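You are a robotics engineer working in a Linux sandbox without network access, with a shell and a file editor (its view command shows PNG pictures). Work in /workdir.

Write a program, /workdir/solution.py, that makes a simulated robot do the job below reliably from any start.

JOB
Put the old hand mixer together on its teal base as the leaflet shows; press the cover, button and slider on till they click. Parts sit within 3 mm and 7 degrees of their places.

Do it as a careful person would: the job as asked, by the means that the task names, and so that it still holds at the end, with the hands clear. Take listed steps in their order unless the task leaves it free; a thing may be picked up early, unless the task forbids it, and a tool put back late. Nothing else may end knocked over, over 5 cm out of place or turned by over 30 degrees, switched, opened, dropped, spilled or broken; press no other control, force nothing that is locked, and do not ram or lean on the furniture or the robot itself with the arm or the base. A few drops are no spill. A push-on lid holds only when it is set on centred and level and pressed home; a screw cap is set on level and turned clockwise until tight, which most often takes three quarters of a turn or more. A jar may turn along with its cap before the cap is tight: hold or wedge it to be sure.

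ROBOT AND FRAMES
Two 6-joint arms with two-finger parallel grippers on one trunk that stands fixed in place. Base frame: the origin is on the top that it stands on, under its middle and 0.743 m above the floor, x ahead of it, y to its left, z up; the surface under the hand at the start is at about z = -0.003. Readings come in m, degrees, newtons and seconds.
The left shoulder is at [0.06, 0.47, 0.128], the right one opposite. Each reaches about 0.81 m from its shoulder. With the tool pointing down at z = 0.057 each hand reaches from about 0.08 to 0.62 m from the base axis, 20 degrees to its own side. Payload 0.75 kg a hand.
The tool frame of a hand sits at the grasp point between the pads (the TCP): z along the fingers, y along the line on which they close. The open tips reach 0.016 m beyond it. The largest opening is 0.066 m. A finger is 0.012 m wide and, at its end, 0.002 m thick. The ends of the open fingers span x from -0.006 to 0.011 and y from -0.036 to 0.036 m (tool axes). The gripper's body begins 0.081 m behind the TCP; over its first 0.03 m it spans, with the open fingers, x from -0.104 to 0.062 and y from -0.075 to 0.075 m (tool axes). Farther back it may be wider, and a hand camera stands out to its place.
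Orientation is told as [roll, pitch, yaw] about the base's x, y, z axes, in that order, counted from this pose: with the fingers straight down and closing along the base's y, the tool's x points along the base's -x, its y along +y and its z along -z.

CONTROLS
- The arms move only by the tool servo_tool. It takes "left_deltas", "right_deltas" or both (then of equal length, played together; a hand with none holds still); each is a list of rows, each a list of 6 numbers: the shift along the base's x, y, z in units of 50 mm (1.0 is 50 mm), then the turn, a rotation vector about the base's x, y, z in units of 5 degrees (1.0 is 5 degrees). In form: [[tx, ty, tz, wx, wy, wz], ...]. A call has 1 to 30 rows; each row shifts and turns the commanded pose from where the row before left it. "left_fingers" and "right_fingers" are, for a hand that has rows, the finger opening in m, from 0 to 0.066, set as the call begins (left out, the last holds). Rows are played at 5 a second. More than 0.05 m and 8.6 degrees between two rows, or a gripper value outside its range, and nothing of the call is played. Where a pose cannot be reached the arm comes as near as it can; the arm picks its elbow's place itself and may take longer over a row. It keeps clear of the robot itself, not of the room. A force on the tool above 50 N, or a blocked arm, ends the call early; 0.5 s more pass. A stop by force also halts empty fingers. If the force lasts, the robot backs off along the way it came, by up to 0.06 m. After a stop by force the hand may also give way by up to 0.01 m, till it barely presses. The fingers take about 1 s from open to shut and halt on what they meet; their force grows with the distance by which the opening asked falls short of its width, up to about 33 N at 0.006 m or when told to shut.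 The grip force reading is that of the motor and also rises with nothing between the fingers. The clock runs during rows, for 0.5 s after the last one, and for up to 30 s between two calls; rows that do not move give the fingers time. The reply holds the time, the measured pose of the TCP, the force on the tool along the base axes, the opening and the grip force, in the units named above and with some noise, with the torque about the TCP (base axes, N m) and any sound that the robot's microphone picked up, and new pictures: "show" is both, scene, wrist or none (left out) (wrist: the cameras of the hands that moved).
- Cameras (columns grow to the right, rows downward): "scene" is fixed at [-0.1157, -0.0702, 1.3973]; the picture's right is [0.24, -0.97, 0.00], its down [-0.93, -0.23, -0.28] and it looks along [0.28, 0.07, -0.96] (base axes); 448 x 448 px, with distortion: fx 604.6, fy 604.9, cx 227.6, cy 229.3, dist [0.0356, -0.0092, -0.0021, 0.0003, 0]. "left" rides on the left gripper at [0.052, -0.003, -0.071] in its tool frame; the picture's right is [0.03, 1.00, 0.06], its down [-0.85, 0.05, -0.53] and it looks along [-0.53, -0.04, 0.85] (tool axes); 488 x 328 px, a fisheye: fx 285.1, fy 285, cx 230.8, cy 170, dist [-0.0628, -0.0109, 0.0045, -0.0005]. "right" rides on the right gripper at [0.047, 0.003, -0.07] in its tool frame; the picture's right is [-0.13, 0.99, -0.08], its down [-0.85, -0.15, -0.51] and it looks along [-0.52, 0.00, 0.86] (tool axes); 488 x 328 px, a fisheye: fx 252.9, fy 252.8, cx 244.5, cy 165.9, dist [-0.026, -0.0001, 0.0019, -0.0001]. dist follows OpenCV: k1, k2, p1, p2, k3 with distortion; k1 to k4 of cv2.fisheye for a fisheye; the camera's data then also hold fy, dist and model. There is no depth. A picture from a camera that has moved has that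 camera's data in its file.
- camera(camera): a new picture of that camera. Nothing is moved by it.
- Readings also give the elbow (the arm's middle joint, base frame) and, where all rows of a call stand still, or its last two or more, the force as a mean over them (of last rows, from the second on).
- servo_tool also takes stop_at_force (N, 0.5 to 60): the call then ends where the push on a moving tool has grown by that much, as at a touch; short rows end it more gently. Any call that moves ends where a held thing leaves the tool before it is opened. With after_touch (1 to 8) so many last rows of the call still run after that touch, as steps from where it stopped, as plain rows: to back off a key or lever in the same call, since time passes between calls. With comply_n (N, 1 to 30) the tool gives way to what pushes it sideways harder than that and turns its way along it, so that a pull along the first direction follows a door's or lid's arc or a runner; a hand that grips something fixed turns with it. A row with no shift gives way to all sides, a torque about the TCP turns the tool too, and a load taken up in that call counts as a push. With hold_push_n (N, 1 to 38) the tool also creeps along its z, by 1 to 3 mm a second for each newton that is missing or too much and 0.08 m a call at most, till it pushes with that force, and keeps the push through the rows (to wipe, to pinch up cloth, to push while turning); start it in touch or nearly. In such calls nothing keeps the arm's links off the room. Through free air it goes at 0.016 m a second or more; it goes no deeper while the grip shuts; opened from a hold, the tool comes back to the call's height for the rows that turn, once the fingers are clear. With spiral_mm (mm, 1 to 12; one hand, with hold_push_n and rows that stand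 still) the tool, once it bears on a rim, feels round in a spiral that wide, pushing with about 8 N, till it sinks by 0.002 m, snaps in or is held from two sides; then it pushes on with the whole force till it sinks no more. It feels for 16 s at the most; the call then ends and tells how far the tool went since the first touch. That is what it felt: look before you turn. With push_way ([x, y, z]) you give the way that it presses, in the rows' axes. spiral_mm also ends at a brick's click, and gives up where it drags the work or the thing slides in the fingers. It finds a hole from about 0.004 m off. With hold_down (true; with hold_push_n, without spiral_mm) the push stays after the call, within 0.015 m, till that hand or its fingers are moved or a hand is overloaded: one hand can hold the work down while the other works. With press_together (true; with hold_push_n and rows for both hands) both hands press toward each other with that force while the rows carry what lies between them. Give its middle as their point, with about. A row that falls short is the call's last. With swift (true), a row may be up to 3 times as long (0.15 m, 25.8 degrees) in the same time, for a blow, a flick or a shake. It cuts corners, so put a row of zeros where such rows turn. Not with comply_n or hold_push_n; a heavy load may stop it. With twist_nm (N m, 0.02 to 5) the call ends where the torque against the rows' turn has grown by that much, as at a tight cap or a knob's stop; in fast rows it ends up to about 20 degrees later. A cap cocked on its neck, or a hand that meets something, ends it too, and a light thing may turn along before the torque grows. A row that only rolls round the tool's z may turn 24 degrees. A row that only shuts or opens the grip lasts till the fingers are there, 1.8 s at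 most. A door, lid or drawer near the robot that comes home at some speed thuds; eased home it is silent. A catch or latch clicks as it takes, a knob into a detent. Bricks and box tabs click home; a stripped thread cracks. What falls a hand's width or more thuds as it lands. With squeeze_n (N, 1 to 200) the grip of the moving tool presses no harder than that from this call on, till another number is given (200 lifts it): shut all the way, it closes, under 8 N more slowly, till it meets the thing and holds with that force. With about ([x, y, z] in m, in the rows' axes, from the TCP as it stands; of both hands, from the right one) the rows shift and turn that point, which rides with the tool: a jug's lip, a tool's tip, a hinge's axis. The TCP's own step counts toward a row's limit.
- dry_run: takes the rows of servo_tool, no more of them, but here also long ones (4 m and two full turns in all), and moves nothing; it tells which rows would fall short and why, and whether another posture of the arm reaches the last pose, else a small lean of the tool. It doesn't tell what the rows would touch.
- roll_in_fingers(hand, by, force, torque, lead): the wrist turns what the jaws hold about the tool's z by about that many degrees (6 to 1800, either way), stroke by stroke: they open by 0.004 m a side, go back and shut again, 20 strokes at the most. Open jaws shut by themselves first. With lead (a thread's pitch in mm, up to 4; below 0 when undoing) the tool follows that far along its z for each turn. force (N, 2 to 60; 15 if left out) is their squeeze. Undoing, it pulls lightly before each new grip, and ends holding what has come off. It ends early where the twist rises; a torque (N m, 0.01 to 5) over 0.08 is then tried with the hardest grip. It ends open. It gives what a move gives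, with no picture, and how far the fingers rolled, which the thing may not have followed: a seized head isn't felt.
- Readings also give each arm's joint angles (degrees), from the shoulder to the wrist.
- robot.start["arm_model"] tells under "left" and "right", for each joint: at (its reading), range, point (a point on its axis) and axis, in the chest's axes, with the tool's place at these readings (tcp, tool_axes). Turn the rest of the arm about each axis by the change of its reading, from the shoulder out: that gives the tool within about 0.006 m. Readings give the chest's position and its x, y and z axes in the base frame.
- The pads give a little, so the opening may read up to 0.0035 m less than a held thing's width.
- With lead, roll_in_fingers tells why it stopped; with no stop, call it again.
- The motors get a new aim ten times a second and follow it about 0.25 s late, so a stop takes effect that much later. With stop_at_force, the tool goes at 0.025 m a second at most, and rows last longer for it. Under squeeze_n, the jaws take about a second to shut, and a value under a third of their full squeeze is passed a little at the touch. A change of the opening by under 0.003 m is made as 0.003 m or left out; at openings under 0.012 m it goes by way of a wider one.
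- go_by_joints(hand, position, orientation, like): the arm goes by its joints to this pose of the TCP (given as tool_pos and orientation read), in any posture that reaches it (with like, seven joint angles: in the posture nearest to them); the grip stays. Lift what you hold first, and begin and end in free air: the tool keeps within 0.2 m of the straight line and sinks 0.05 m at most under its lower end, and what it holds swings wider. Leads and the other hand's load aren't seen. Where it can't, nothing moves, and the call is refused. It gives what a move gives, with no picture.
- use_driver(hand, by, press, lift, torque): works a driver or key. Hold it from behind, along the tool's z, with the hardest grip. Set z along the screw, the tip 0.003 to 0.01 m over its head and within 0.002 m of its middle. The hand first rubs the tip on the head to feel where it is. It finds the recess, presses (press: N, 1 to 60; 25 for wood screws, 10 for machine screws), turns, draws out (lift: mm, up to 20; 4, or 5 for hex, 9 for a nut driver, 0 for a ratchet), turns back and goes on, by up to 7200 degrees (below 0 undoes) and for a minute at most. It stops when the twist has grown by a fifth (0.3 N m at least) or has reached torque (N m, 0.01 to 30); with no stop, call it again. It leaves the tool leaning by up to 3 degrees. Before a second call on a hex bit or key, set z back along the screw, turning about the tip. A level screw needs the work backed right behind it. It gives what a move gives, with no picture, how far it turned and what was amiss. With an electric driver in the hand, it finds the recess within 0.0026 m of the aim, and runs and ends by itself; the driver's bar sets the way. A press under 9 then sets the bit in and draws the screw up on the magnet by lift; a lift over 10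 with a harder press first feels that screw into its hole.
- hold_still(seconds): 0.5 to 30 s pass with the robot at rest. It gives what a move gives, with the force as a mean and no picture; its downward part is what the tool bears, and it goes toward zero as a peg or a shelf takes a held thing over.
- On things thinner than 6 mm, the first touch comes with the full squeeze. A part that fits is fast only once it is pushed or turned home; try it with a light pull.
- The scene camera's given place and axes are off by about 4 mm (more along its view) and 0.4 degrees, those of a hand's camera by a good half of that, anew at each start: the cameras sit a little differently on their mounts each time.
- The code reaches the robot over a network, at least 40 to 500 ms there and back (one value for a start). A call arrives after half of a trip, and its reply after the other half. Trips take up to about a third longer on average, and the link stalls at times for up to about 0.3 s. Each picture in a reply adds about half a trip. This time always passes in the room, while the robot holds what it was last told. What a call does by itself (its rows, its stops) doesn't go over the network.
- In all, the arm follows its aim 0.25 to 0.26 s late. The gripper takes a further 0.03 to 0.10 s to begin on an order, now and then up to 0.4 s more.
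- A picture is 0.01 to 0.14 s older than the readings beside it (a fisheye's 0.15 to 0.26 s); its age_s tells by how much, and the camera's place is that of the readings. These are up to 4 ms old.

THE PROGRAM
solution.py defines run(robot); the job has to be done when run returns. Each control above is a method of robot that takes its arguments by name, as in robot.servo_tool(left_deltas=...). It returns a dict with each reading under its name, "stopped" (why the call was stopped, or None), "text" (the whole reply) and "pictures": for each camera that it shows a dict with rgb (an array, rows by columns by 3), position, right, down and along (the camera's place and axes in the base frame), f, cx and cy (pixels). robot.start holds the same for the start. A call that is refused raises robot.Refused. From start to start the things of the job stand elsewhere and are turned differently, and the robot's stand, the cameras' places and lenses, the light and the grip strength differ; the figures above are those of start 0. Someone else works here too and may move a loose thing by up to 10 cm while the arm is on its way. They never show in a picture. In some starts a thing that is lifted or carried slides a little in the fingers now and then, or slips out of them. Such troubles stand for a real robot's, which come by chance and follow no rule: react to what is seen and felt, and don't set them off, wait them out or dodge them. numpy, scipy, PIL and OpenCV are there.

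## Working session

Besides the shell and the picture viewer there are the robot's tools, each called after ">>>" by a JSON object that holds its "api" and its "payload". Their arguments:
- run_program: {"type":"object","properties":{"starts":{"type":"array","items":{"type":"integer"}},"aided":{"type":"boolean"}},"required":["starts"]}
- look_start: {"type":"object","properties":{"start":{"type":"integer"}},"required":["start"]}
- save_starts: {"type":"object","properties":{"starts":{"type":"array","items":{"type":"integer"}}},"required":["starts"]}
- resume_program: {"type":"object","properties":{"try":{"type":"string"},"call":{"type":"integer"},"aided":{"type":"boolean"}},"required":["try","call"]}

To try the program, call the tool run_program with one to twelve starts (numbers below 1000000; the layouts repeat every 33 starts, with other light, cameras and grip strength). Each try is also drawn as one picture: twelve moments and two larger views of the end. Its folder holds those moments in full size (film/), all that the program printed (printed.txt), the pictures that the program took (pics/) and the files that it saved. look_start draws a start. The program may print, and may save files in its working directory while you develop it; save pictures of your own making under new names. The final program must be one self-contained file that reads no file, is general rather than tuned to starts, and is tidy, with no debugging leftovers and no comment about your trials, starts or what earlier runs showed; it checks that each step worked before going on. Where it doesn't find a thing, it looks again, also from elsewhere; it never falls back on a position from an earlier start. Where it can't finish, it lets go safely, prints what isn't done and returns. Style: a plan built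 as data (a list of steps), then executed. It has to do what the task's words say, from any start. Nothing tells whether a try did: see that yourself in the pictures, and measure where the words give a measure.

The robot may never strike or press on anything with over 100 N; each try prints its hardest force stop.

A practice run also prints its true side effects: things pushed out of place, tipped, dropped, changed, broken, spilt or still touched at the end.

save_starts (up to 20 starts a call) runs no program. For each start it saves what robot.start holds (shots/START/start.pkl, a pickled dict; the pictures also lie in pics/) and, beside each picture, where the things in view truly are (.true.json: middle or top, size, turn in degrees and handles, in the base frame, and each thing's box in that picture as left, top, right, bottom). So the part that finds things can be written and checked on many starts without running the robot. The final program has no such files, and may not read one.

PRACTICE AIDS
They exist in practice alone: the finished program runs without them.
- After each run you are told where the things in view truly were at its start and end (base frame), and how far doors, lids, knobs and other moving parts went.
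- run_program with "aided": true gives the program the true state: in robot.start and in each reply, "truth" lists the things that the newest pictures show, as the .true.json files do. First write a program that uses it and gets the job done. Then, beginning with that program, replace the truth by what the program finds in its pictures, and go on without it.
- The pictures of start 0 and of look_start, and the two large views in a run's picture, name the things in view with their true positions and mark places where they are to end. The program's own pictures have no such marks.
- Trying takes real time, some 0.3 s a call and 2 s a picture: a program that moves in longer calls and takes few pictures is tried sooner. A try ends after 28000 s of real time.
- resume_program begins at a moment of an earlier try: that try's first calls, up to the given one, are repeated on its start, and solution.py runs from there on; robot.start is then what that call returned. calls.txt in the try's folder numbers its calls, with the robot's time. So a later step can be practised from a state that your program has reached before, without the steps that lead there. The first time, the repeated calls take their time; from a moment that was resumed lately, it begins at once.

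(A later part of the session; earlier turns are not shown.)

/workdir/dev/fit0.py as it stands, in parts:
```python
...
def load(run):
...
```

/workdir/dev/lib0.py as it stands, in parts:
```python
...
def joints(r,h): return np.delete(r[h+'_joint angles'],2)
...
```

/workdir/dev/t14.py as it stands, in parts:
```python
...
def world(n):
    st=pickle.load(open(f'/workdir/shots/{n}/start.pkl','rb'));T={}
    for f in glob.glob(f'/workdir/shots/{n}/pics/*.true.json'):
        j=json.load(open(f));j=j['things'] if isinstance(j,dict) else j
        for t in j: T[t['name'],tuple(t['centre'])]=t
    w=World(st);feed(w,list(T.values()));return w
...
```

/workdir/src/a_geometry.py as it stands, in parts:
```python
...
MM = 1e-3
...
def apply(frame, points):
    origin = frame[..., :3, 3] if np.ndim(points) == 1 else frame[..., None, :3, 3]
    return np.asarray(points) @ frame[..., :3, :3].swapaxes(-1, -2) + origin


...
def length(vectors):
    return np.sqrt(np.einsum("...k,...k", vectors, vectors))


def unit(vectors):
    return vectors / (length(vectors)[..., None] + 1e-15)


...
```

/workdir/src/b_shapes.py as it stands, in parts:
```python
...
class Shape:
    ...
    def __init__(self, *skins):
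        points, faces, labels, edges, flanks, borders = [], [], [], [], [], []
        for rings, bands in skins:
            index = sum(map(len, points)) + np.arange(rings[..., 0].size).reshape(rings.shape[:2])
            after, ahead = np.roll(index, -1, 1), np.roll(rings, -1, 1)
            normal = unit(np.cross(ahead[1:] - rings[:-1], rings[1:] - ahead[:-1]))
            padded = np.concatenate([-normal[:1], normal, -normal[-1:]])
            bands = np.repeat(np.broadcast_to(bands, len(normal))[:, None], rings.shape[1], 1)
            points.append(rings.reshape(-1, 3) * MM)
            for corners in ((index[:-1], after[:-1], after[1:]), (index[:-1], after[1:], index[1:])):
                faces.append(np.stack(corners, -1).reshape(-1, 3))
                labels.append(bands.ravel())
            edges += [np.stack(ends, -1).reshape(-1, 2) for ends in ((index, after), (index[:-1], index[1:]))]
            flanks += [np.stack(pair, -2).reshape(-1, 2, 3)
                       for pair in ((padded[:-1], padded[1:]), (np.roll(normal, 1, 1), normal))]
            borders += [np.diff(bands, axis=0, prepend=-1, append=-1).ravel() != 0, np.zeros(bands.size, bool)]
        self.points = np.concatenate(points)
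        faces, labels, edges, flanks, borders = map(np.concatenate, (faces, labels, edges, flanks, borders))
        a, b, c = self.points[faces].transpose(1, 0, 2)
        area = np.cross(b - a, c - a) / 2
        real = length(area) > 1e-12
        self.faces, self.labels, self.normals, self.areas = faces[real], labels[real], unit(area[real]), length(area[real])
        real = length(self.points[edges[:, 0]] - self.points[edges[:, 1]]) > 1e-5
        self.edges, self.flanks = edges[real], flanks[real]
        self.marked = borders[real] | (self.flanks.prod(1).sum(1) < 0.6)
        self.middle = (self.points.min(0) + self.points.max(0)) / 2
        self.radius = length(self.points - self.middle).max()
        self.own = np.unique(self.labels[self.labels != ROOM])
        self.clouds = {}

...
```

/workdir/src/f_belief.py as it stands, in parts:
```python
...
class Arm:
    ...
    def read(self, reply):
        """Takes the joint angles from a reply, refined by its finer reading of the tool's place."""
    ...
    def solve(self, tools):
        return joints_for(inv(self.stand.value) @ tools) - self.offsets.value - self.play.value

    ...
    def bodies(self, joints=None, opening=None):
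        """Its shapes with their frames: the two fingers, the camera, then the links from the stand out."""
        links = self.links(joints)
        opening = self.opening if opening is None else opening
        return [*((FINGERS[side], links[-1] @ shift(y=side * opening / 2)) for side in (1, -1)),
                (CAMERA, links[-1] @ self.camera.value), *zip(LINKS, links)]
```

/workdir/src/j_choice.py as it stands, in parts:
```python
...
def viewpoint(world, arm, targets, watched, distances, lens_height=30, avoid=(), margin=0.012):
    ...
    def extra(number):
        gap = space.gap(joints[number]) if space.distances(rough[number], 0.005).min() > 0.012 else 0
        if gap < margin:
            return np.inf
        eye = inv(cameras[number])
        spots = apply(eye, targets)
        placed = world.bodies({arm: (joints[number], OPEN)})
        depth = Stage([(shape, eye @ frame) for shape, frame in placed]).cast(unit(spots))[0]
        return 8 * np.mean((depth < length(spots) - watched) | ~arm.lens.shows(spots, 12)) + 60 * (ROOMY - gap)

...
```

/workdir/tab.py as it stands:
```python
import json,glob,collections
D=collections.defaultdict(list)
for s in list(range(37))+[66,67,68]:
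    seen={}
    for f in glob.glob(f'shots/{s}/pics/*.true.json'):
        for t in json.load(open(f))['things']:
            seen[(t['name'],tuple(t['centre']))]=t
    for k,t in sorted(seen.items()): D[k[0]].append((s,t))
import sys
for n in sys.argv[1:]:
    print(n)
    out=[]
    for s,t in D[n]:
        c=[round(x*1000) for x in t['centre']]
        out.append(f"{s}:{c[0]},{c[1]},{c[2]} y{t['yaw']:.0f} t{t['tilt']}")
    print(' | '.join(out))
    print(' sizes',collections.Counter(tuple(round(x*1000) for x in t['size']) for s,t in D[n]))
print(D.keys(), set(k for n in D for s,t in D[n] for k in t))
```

```bash
cd /workdir && cat /tmp/s3 /tmp/s4; python3 -c "
import numpy as np
for i in (3,4):
    a=np.load(f'data/syn{i}.npy','r');print(a.shape,a[-1].mean(),a[-100].mean())
"; nohup python3 dev/train.py data/w1.npy 30000 0.006 data/wa.npy 0.08 > /tmp/t1 2>&1 &
sleep 20; cat /tmp/t1; cat dev/show.py dev/viewnet.py mont.py dev/exp_asm.py dev/exp_top.py
```

```text
0.0636725864569346 680
0.06365818525950113 680
(15000, 144, 144, 4) 80.66361641589506 50.3089916087963
(15000, 144, 144, 4) 87.24353780864197 96.76358748070987
224128
50 [0.868 1.429] 4
import sys;sys.path[:0]=['/workdir/dev','/workdir']
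from lib0 import *
from mont import mont
def pics(run):
    L=pickle.load(open(glob.glob(f'/workdir/runs/{run}_*/log.pkl')[0],'rb'))
    return [(tag,h,p,r) for tag,k,r,c in L[1:] for h,p in r.get('pictures',{}).items()]
if __name__=='__main__':
    P=pics(sys.argv[1]);w=int(sys.argv[2]);ims=[];lab=[]
    for i,(tag,h,p,r) in enumerate(P):
        if any(n in str(tag) for n in sys.argv[5:]):
            im=p['rgb'][...,::-1]
            if w: im=cv2.getRectSubPix(im,(w,w),(p['cx'],p['cy']-.15*p['f']))
            ims.append(im);lab.append(f'{i} {tag}')
    mont(ims,int(sys.argv[3]),float(sys.argv[4]),rot=True,labels=lab)
from raster import *
import train,glob
from show import pics,mont
P=train.views(np.load(sys.argv[1]));ims=[];act=None
for a in sys.argv[2:]:
    r,i=a.split(':');rgb=cv2.imread(f'/workdir/shots/{i}/pics/000_{r}.png')[...,::-1] if r in HANDS else pics(r)[int(i)][2]['rgb']
    t0=time.time();p=train.predict(P,rgb);t=time.time()-t0;lab=cv2.resize(p,None,fx=2,fy=2).argmax(2);ims.append(np.r_[rgb[:,60:-60,::-1],PAL[lab][:,60:-60]])
    A=[(x[3]>0).mean((0,1)) for x in train.forward(P,train.prep(rgb[:320,:480]))[1] if x[0]=='c'];act=A if act is None else [x+y for x,y in zip(act,A)]
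print(t,'dead',[int((x<.003).sum()) for x in act],'on',[round(float(x.mean())/len(ims),2) for x in act]);mont(ims,4,.95)
import cv2,numpy as np,sys
def mont(ims,cols,scale=1,out='v/a.png',rot=False,labels=None):
    ims=[cv2.imread(i) if isinstance(i,str) else i for i in ims]
    if rot: ims=[i[::-1,::-1] for i in ims]
    ims=[cv2.resize(np.ascontiguousarray(i),None,fx=scale,fy=scale,interpolation=cv2.INTER_CUBIC if scale>1 else cv2.INTER_AREA) for i in ims]
    h=max(i.shape[0] for i in ims);w=max(i.shape[1] for i in ims)
    rows=(len(ims)+cols-1)//cols
    M=np.zeros((rows*h,cols*w,3),np.uint8)
    for k,i in enumerate(ims):
        y,x=k//cols*h,k%cols*w
        M[y:y+i.shape[0],x:x+i.shape[1]]=i
        if labels: 
            cv2.putText(M,str(labels[k]),(x+3,y+13),0,0.45,(0,0,0),3);cv2.putText(M,str(labels[k]),(x+3,y+13),0,0.45,(255,255,255),1)
    cv2.imwrite(out,M)
if __name__=='__main__':
    import os
    a=sys.argv
    mont(a[5:],int(a[2]),float(a[3]),a[1],a[4]=='r',[os.path.basename(x)[:-4] for x in a[5:]])
import sys; sys.path.insert(0,'/workdir/dev')
from aid import *
from j_choice import *
import traceback
SEATS=[('capacitor',(-26,-21,4),14),('switch',(-26,21,4),18),('gear',(-60,17.5,4),14),('gear',(-60,-17.5,4),14),('motor',(22,0,4),12),('bridge',(-60,0,35),11),('spring',(-60,0,43),24),('plunger',(-60,0,57),10),('cover',(0,0,26),20),('slider',(-26,21,82),10),('button',(-60,0,85),10)]
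def run(robot):
    r=Rec(robot)
    try: go(r)
    except Exception: traceback.print_exc(file=sys.stdout)
    r.save();print('cpu',time.process_time())
def go(r):
    w=World(r.start);feed(w,r.start['truth']);calibrate(w);d=Driver(r,w);s=w.base.size()
    def upd(p):
        t=tof(p,d.reply['truth'])
        if t: p.put(tpose(t,s),doubt(1,1))
        return t
    def rel(p):
        t=upd(p);b=upd(w.base);return (inv(w.base.pose())@p.pose())[:3,3]/MM/s,t and((t['yaw']-b['yaw']+180)%360-180,t['tilt']),b['centre'],b['yaw']
    def pic(a): r.camera(camera=a.hand)
    def park(a): d.travel(a,a.solve(shift(.28,.36*a.side,.2)@DOWN))
    for kind,at,depth in SEATS:
        p=next(p for p in w.parts if p.kind==kind and not p.fitted);upd(p);r.tag=kind;t0=time.process_time()
        seat=w.base.pose()@pose(np.array(at)*MM*s);G=grasps_of(w,p);key={(g.hold,g.bearing,g.pitch):i for i,g in enumerate(G)};best=(np.inf,)
        pairs=np.array([(i,key[k],t) for i,g in enumerate(G) for t in p.turns if (k:=(g.hold,(g.bearing+t)%360,g.pitch)) in key])
        for a in w.arms.values():
            A=Access(w,a,p,G,p.pose(),.012);B=Access(w,a,p,G,seat,.006)
            i,c=cheapest(A.floors[pairs[:,0]]+B.floors[pairs[:,1]]+np.array([g.cost for g in G])[pairs[:,0]],lambda i:A.extra(pairs[i,0])+B.extra(pairs[i,1]),most=2000)
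            if c<best[0]: best=(c,a,G[pairs[i,0]],G[pairs[i,1]],pairs[i,2])
        c,a,g,g2,turn=best;o=w.mate(a);print('==',kind,a.hand,round(c,2),g[1:],g2.bearing,'cpu',round(time.process_time()-t0,1))
        park(o);d.travel(a,a.solve(p.pose()@g.frame@shift(z=-.04)),spread_for(g.width));pic(a)
        m=p.middle();upd(p)
        if length(m-p.middle())>.004: print('MOVED');d.travel(a,a.solve(p.pose()@g.frame@shift(z=-.04)))
        T=p.pose()@g.frame;d.glide(a,T@shift(z=-.002));d.settle(a,T,within=MM);d.grip(a,0);p.pass_to(a)
        d.glide(a,shift(z=.04)@T);m=p.middle();t=upd(p);print('open',a.opening,d.reply[a.hand+'_grasp_force'],'moved in hand',(p.middle()-m)/MM,t and t['tilt']);pic(a)
        if p.turns is ROUND: turn=min(range(360),key=lambda t:length(rotation_vector(rz(t)@inv(p.value)@inv(g2.frame))))
        goal=lambda h:w.base.pose()@pose(np.array(at)*MM*s+UP*h*MM)@rz(turn)@inv(p.value)
        d.travel(a,a.solve(goal(depth+25)));d.glide(a,goal(depth+3))
        tg=apply(seat,circle(8,depth,corners=6)*MM);t0=time.process_time();q=viewpoint(w,o,tg,.02,(.12,.24))
        if q is not None:
            d.travel(o,q,OPEN);v=o.camera.pose()[:3,3]-tg.mean(0);print('view',q,round(length(v),3),round(90-angle(v,UP)),'cpu',round(time.process_time()-t0,1))
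        upd(p);d.settle(a,goal(depth+3),p.value[:3,3]);pic(o);pic(a);print('hover',*rel(p))
        for tr in range(5):
            T=goal(depth-4);d.glide(a,T,.06,free=False);lag=step_between(T,a.pose())[:3]/MM;print(' try',lag,*rel(p))
            if lag[2]<2: break
            d.settle(a,goal(depth+2),p.value[:3,3])
        else:
            d.play(a,d.orders[a.hand][None].repeat(3,0),hold_push_n=8,spiral_mm=4);print(' spiral',*rel(p));d.synced.discard(a.hand);d.sync(a)
        T=goal(-1);d.glide(a,T,.1,free=False);print(' down',step_between(T,a.pose())[:3]/MM,*rel(p),d.reply[a.hand+'_force'])
        if kind in('cover','slider','button'):
            for k in(4,8,12,16,20):
                d.glide(a,shift(z=-k*MM)@T,.1,free=False,rest=3);print(' push',k,step_between(T,a.pose())[:3]/MM,*rel(p),d.reply[a.hand+'_force'])
                if 'click' in d.reply['text']: break
            d.glide(a,a.pose(),free=False)
        d.grip(a,spread_for(g.width,.006));p.pass_to(None);p.fitted=True;d.glide(a,a.pose()@shift(z=-.04));print(' end',*rel(p));pic(o);pic(a)
import sys; sys.path.insert(0,'/workdir/dev')
from aid import *
from j_choice import *
import traceback
SEATS=[('slider',(-26,21,82),10),('button',(-60,0,85),10)]
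def run(robot):
    r=Rec(robot)
    try: go(r)
    except Exception: traceback.print_exc(file=sys.stdout)
    r.save();print('cpu',time.process_time())
def go(r):
    L=pickle.load(open('/workdir/runs/014_start13/log.pkl','rb'));r.log[0]=L[0]
    w=World(L[0][2]);feed(w,L[0][2]['truth']);calibrate(w);s=w.base.size()
    for x in L[:248]:
        for p in w.parts:
            t=tof(p,x[2]['truth'])
            if t: p.put(tpose(t,s),doubt(1,1))
    del L
    d=Driver(r,w)
    def upd(p):
        t=tof(p,d.reply['truth'])
        if t: p.put(tpose(t,s),doubt(1,1))
        return t
    def rel(p):
        t=upd(p);b=upd(w.base);pl=w.parts[8];upd(pl);return (inv(w.base.pose())@p.pose())[:3,3]/MM/s,t and((t['yaw']-b['yaw']+180)%360-180,t['tilt'],t['foot_top_z']),b['centre'],'plunger',(inv(w.base.pose())@pl.pose())[:3,3]/MM/s
    def pic(a): r.camera(camera=a.hand)
    def park(a): d.travel(a,a.solve(shift(.28,.36*a.side,.2)@DOWN))
    a=w.arms['right'];d.call('servo_tool',right_deltas=[[0]*6]*12,hold_push_n=30);d.sync(a);d.grip(a,.03);d.glide(a,a.pose()@shift(z=-.04))
    for p in w.parts: upd(p)
    for a in w.arms.values(): park(a)
    for kind,at,depth in SEATS:
        p=next(p for p in w.parts if p.kind==kind);upd(p);r.tag=kind
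        seat=w.base.pose()@pose(np.array(at)*MM*s);G=grasps_of(w,p)
        dice=np.random.default_rng(0);legs=[];P0=p.pose()
        if kind=='slider':
            legs=Itinerary(w,p,G,[(shift(.33,-.24,w.board.value[2,3]+.0135)@rz(y)@rx(180),0) for y in(0,45,90,135)],[],dice).legs()
            p.put(legs[-1].end@inv(legs[-1].grasp.frames[0]),doubt(1,1))
        legs+=Itinerary(w,p,G,[(seat,0)],resting_places(w,p,80,dice),dice).legs();p.put(P0,doubt(1,1))
        print('==',kind,[(l.arm.hand,l.grasp.hold.width,round(angle(l.start[:3,2],-UP)),round(angle(l.end[:3,2],-UP)),bool(l.hands_over)) for l in legs]);given=False
        for n,leg in enumerate(legs):
            a=leg.arm;o=w.mate(a);g=leg.grasp;T=leg.start
            d.travel(a,a.solve(T@shift(z=-.04)),spread_for(g.width));pic(a)
            if given:
                pic(o);print(r.dry_run(**{a.hand+'_deltas':[list(T[:3,2]*.1)+[0,0,0]]*12})['text'][:600])
            d.glide(a,T@shift(z=-.002));d.settle(a,T,within=MM);d.grip(a,0);p.pass_to(a);print('open',a.opening)
            if given:
                pic(a);d.grip(o,o.opening+.012);d.glide(o,o.pose()@shift(z=-.05));d.grip(o,OPEN);pic(o);pic(a);park(o)
            else: d.glide(a,shift(z=.04)@T)
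            t=tof(p,d.reply['truth']);print('in hand',t and ((t['centre']-p.middle())/MM,t['tilt'],angle(p.pose()[:3,2],UP)));given=leg.hands_over
            if given: d.travel(a,a.solve(leg.end));d.settle(a,leg.end,within=MM)
            elif leg is not legs[-1]:
                d.travel(a,a.solve(shift(z=.035)@leg.end));d.glide(a,shift(z=.001)@leg.end,.2);d.grip(a,spread_for(g.width,.006));p.pass_to(None);d.glide(a,a.pose()@shift(z=-.04));pic(a);park(a)
                t=tof(p,d.reply['truth']);print('put',t and ((t['centre']-p.middle())/MM,t['tilt'],angle(p.pose()[:3,2],UP)))
        d.travel(a,a.solve(shift(z=.035)@leg.end));upd(p);upd(w.base)
        turn=min(range(0,360,1 if p.turns is ROUND else 180),key=lambda t:length(rotation_vector(seat@rz(t)@inv(p.pose()))))
        goal=lambda h:w.base.pose()@pose(np.array(at)*MM*s+UP*h*MM)@rz(turn)@inv(p.value)
        d.glide(a,goal(depth+3))
        tg=np.r_[apply(seat,circle(5,depth-4,corners=4)*MM),apply(p.pose(),circle(6,2,corners=6)*MM)];q=viewpoint(w,o,tg,.008,(.11,.2),10)
        if q is not None: d.travel(o,q,OPEN)
        upd(p);d.settle(a,goal(depth+3),p.value[:3,3]);pic(o);pic(a);print('hover',*rel(p))
        for tr in range(4):
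            T=goal(depth-4);d.glide(a,T,.06,free=False);lag=step_between(T,a.pose())[:3]/MM;print(' try',lag,*rel(p))
            if lag[2]<2: break
            d.settle(a,goal(depth+2),p.value[:3,3])
        T=goal(-1);d.glide(a,T,.1,free=False);print(' down',step_between(T,a.pose())[:3]/MM,*rel(p),d.reply[a.hand+'_force']);pic(o)
        for f in(6,10,14,18,22,26,30):
            d.play(a,d.orders[a.hand][None].repeat(8,0),hold_push_n=f,push_way=[0,0,-1]);print(' push',f,step_between(T,a.pose())[:3]/MM,*rel(p),d.reply[a.hand+'_force'])
            if 'heard' in d.reply['text']: break
        pic(o);d.sync(a)
        d.grip(a,spread_for(g.width,.006));p.pass_to(None);p.fitted=True;d.glide(a,a.pose()@shift(z=-.04));print(' end',*rel(p));pic(o);pic(a);park(o);park(a)
```

```bash
cd /workdir && cat > src/c_view.py <<'EOF'
from b_shapes import *

# ---------------------------------------------------------------- cameras and what they would see

class Lens:
    """Maps points in the frame of a fisheye camera to its pixels."""

    def __init__(self, picture):
        self.focal = np.array([picture["f"], picture["fy"]])
        self.centre = np.array([picture["cx"], picture["cy"]])
        self.bend = [*picture["dist"][3::-1], 1]
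        self.size = np.array(picture["rgb"].shape[1::-1])

    def pixels(self, points):
        across = length(points[..., :2]) + 1e-12
        off = np.arctan2(across, points[..., 2])
        bent = off * np.polyval(self.bend, np.minimum(off, 1.3) ** 2)
        return points[..., :2] * (bent / across)[..., None] * self.focal + self.centre

    def rays(self, pixels):
        flat = (np.asarray(pixels, float) - self.centre) / self.focal
        for _ in range(8):
            off = length(flat)[..., None]
            rays = np.concatenate([flat * np.sinc(off / np.pi), np.cos(off)], -1)
            flat = flat + (pixels - self.pixels(rays)) / self.focal
        return rays

    def shows(self, points, margin=3):
        pixels = self.pixels(points)
        inside = ((pixels > margin) & (pixels < self.size - 1 - margin)).all(-1)
        return inside & (length(pixels - self.centre) < 250 - margin) & (points[..., 2] > 0.005)


def cast(bodies, rays):
    """For unit rays from the origin to shapes with their frames: how far each gets, and the number,
    the label and the normal of what it meets."""
    nearness, which = np.full(len(rays), 0.01), np.full(len(rays), -1)
    label, normal = np.full(len(rays), ROOM), np.zeros((len(rays), 3))
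    for number, (shape, frame) in enumerate(bodies):
        middle = apply(frame, shape.middle)
        close = np.flatnonzero(middle @ middle - np.maximum(rays @ middle, 0) ** 2 < (1.05 * shape.radius) ** 2)
        if not len(close):
            continue
        points, normals = apply(frame, shape.points), unit(shape.normals @ frame[:3, :3].T)
        front = np.flatnonzero((points[shape.faces[:, 0]] * normals).sum(1) < -1e-5)
        if not len(front) or points[:, 2].max() < 0:
            continue
        corners = points[shape.faces[front].T]
        sides = np.cross(corners, corners[[1, 2, 0]])
        sides = sides.transpose(0, 2, 1) / (sides[0] * corners[2]).sum(1)
        u, v, w = rays[close].astype(np.float32) @ sides.astype(np.float32, order="C")
        hits = (u + v + w) * (np.minimum(np.minimum(u, v), w) > -1e-3)
        face = hits.argmax(1)
        best = hits[np.arange(len(close)), face]
        nearer = best > nearness[close]
        close, face = close[nearer], front[face[nearer]]
        nearness[close], which[close], label[close], normal[close] = best[nearer], number, shape.labels[face], normals[face]
    return 1 / nearness, which, label, normal


def outline(bodies, lens, spacing=3.0, most=500):
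    """Points on the visible edges of the first shape (in its own frame), their directions along the edges,
    the labels to either side of them in the picture, and which of these are the shape's own."""
    shape, frame = bodies[0]
    start, end = shape.points[shape.edges].transpose(1, 0, 2)
    eye = np.linalg.solve(frame[:3, :3], -frame[:3, 3])
    facing = np.einsum("efk,ek->ef", shape.flanks, eye - start) > 0
    drawn = (facing[:, 0] != facing[:, 1]) | (facing[:, 0] & shape.marked)
    start, end = start[drawn], end[drawn]
    seen = length(unit(start - eye) - unit(end - eye)) * lens.focal[0]
    total = np.cumsum(seen)
    along = np.arange(spacing / 2, seen.sum(), max(spacing, seen.sum() / most))
    edge = np.searchsorted(total, along)
    points = end[edge] + (start - end)[edge] * ((total[edge] - along) / seen[edge])[:, None]
    inside = lens.shows(apply(frame, points))
    points, tangents = points[inside], unit(end - start)[edge][inside]
    spot = apply(frame, points)
    rays, distance = unit(spot), length(spot)
    aside = unit(np.cross(rays, tangents @ frame[:3, :3].T)) / lens.focal[0]
    rays = np.stack([rays - 0.2 * aside, rays + 0.2 * aside])
    depth, which, label, normal = (np.stack(np.split(found, 2)) for found in cast(bodies, rays.reshape(-1, 3)))
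    touching = (which == 0) & (abs(((rays * depth[..., None] - spot) * normal).sum(2)) < 0.3 * MM)
    keep = (touching | (depth > distance - MM)).all(0) & touching.any(0) & (label[0] != label[1])
    return points[keep], tangents[keep], label.T[keep], (which == 0).T[keep]
EOF
python3 - <<'EOF'
import re
p='/workdir/src/j_choice.py';s=open(p).read()
s=s.replace("""        placed = world.bodies({arm: (joints[number], OPEN)})
        depth = Stage([(shape, eye @ frame) for shape, frame in placed]).cast(unit(spots))[0]
""","""        depth = cast(world.bodies(eye, postures={arm: (joints[number], OPEN)}), unit(spots))[0]
""");open(p,'w').write(s)
p='/workdir/src/b_shapes.py';s=open(p).read()
s=s.replace("self.marked = borders[real] | (self.flanks.prod(1).sum(1) < 0.6)","self.marked = borders[real]")
s=s.replace("self.own = np.unique(self.labels[self.labels != ROOM])","self.own = np.setdiff1d(self.labels, (ROOM, HOLE))");open(p,'w').write(s)
EOF
python3 tab.py "gear spindle" | head -24; cat dev/t14.py; cat /tmp/t1; python3 - <<'EOF'
import pickle,glob
print({(pickle.load(open(f,'rb'))['pictures'][h].get('model')) for f in glob.glob('/workdir/shots/*/start.pkl') for h in('left','right')})
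EOF
```

```text
gear spindle
0:124,273,9 y156 t116 | 0:253,272,21 y-153 t0 | 1:218,197,22 y-145 t0 | 1:249,392,18 y39 t0 | 2:187,238,17 y-108 t0 | 2:375,435,13 y-168 t0 | 3:221,202,17 y94 t0 | 3:228,141,17 y137 t0 | 4:120,338,9 y-159 t117 | 4:267,279,21 y-15 t0 | 5:235,418,5 y-176 t116 | 5:287,251,17 y108 t0 | 6:254,173,15 y93 t0 | 6:256,238,15 y154 t0 | 7:258,198,14 y91 t0 | 7:260,259,14 y-130 t0 | 8:147,240,6 y149 t116 | 8:161,57,6 y-50 t116 | 9:227,154,15 y138 t0 | 9:405,397,11 y132 t0 | 10:226,174,15 y137 t0 | 10:303,435,11 y32 t0 | 11:264,165,20 y143 t0 | 11:266,229,20 y84 t0 | 12:146,245,17 y-171 t0 | 12:315,415,17 y157 t0 | 13:226,242,24 y-82 t0 | 13:229,177,24 y89 t0 | 14:118,25,10 y-118 t116 | 14:252,232,22 y-77 t0 | 15:290,211,17 y-166 t0 | 15:296,274,17 y93 t0 | 16:228,191,20 y-179 t0 | 16:228,255,20 y17 t0 | 17:264,188,21 y-22 t0 | 17:276,248,21 y62 t0 | 18:238,158,23 y157 t0 | 18:424,357,19 y88 t0 | 19:284,366,10 y112 t116 | 19:393,350,10 y-2 t90 | 20:129,2,11 y-159 t116 | 20:277,258,23 y80 t0 | 21:114,209,11 y-153 t116 | 21:250,218,23 y-156 t0 | 22:153,129,6 y-94 t90 | 22:165,-92,6 y-89 t90 | 23:266,246,22 y-85 t0 | 23:268,311,22 y34 t0 | 24:226,164,14 y38 t0 | 24:331,404,10 y-168 t0 | 25:164,105,9 y84 t90 | 25:326,373,9 y-38 t116 | 26:202,236,21 y-83 t0 | 26:210,173,21 y23 t0 | 27:157,179,11 y148 t0 | 27:167,289,11 y-107 t0 | 28:253,188,22 y-42 t0 | 28:255,252,22 y115 t0 | 29:217,86,18 y49 t0 | 29:455,369,18 y-105 t0 | 30:147,133,9 y89 t117 | 30:277,409,9 y151 t116 | 31:195,176,5 y70 t116 | 31:324,146,17 y-31 t0 | 32:269,416,19 y91 t0 | 32:302,213,23 y-103 t0 | 33:118,273,9 y157 t116 | 33:253,272,21 y-153 t0 | 34:218,197,22 y-145 t0 | 34:249,392,18 y39 t0 | 35:187,238,17 y-108 t0 | 35:375,435,13 y-168 t0 | 36:221,202,17 y94 t0 | 36:228,141,17 y137 t0 | 66:125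,273,10 y92 t90 | 66:253,272,21 y-153 t0 | 67:218,197,22 y-145 t0 | 67:249,392,18 y39 t0 | 68:187,238,17 y-108 t0 | 68:375,435,13 y-168 t0
 sizes Counter({(27, 27, 42): 16, (27, 27, 41): 16, (25, 25, 39): 14, (26, 26, 41): 14, (26, 26, 40): 12, (25, 25, 40): 8})
dict_keys(['capacitor', 'eject button', 'eject plunger', 'eject spring', 'gear bridge', 'gear spindle', 'mixer base', 'mixer cover', 'mixer leaflet', 'mixer motor', 'pine work board', 'speed slider', 'switch block', 'lid', 'pot of basil', 'canister']) {'size', 'centre', 'handles', 'foot_top_z', 'box', 'yaw', 'tilt', 'name'}
from aid import *
from j_choice import *
import json,glob
SEATS=[('capacitor',(-26,-21,4),14),('switch',(-26,21,4),18),('gear',(-60,17.5,4),14),('gear',(-60,-17.5,4),14),('motor',(22,0,4),12),('bridge',(-60,0,35),11),('spring',(-60,0,43),24),('plunger',(-60,0,57),10),('cover',(0,0,26),20),('slider',(-26,21,82),10),('button',(-60,0,85),10)]
def world(n):
    st=pickle.load(open(f'/workdir/shots/{n}/start.pkl','rb'));T={}
    for f in glob.glob(f'/workdir/shots/{n}/pics/*.true.json'):
        j=json.load(open(f));j=j['things'] if isinstance(j,dict) else j
        for t in j: T[t['name'],tuple(t['centre'])]=t
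    w=World(st);feed(w,list(T.values()));return w
if __name__=='__main__':
  for n in map(int,sys.argv[1:]):
    w=world(n);s=w.base.size();out=[]
    for kind,at,depth in SEATS:
        p=next(p for p in w.parts if p.kind==kind and not p.fitted);seat=w.base.pose()@pose(np.array(at)*MM*s);t0=time.process_time()
        if p.found:
            G=grasps_of(w,p);dice=np.random.default_rng(0)
            for cnt,lim in((0,7),(80,np.inf)):
                I=Itinerary(w,p,G,[(seat,0)],resting_places(w,p,cnt,dice) if cnt else [],dice);L=I.legs(lim)
                if L: break
            d=''.join(l.arm.hand[0]+('>' if l.hands_over else '.') for l in L) if L else 'NONE'
            if len(d)>2: out.append(f"{kind[:4]}{round(angle(p.pose()[:3,2],UP))}:{d}{I.cost:.0f}/{time.process_time()-t0:.0f}s/{len(I.checked)}+{len(I.meetings)}")
        p.put(seat,doubt(1,1));p.fitted=p.found=True
    print(n,' '.join(out),flush=True)
224128
50 [0.868 1.429] 4
1000 [0.954 1.216] 83
{'fisheye'}
```

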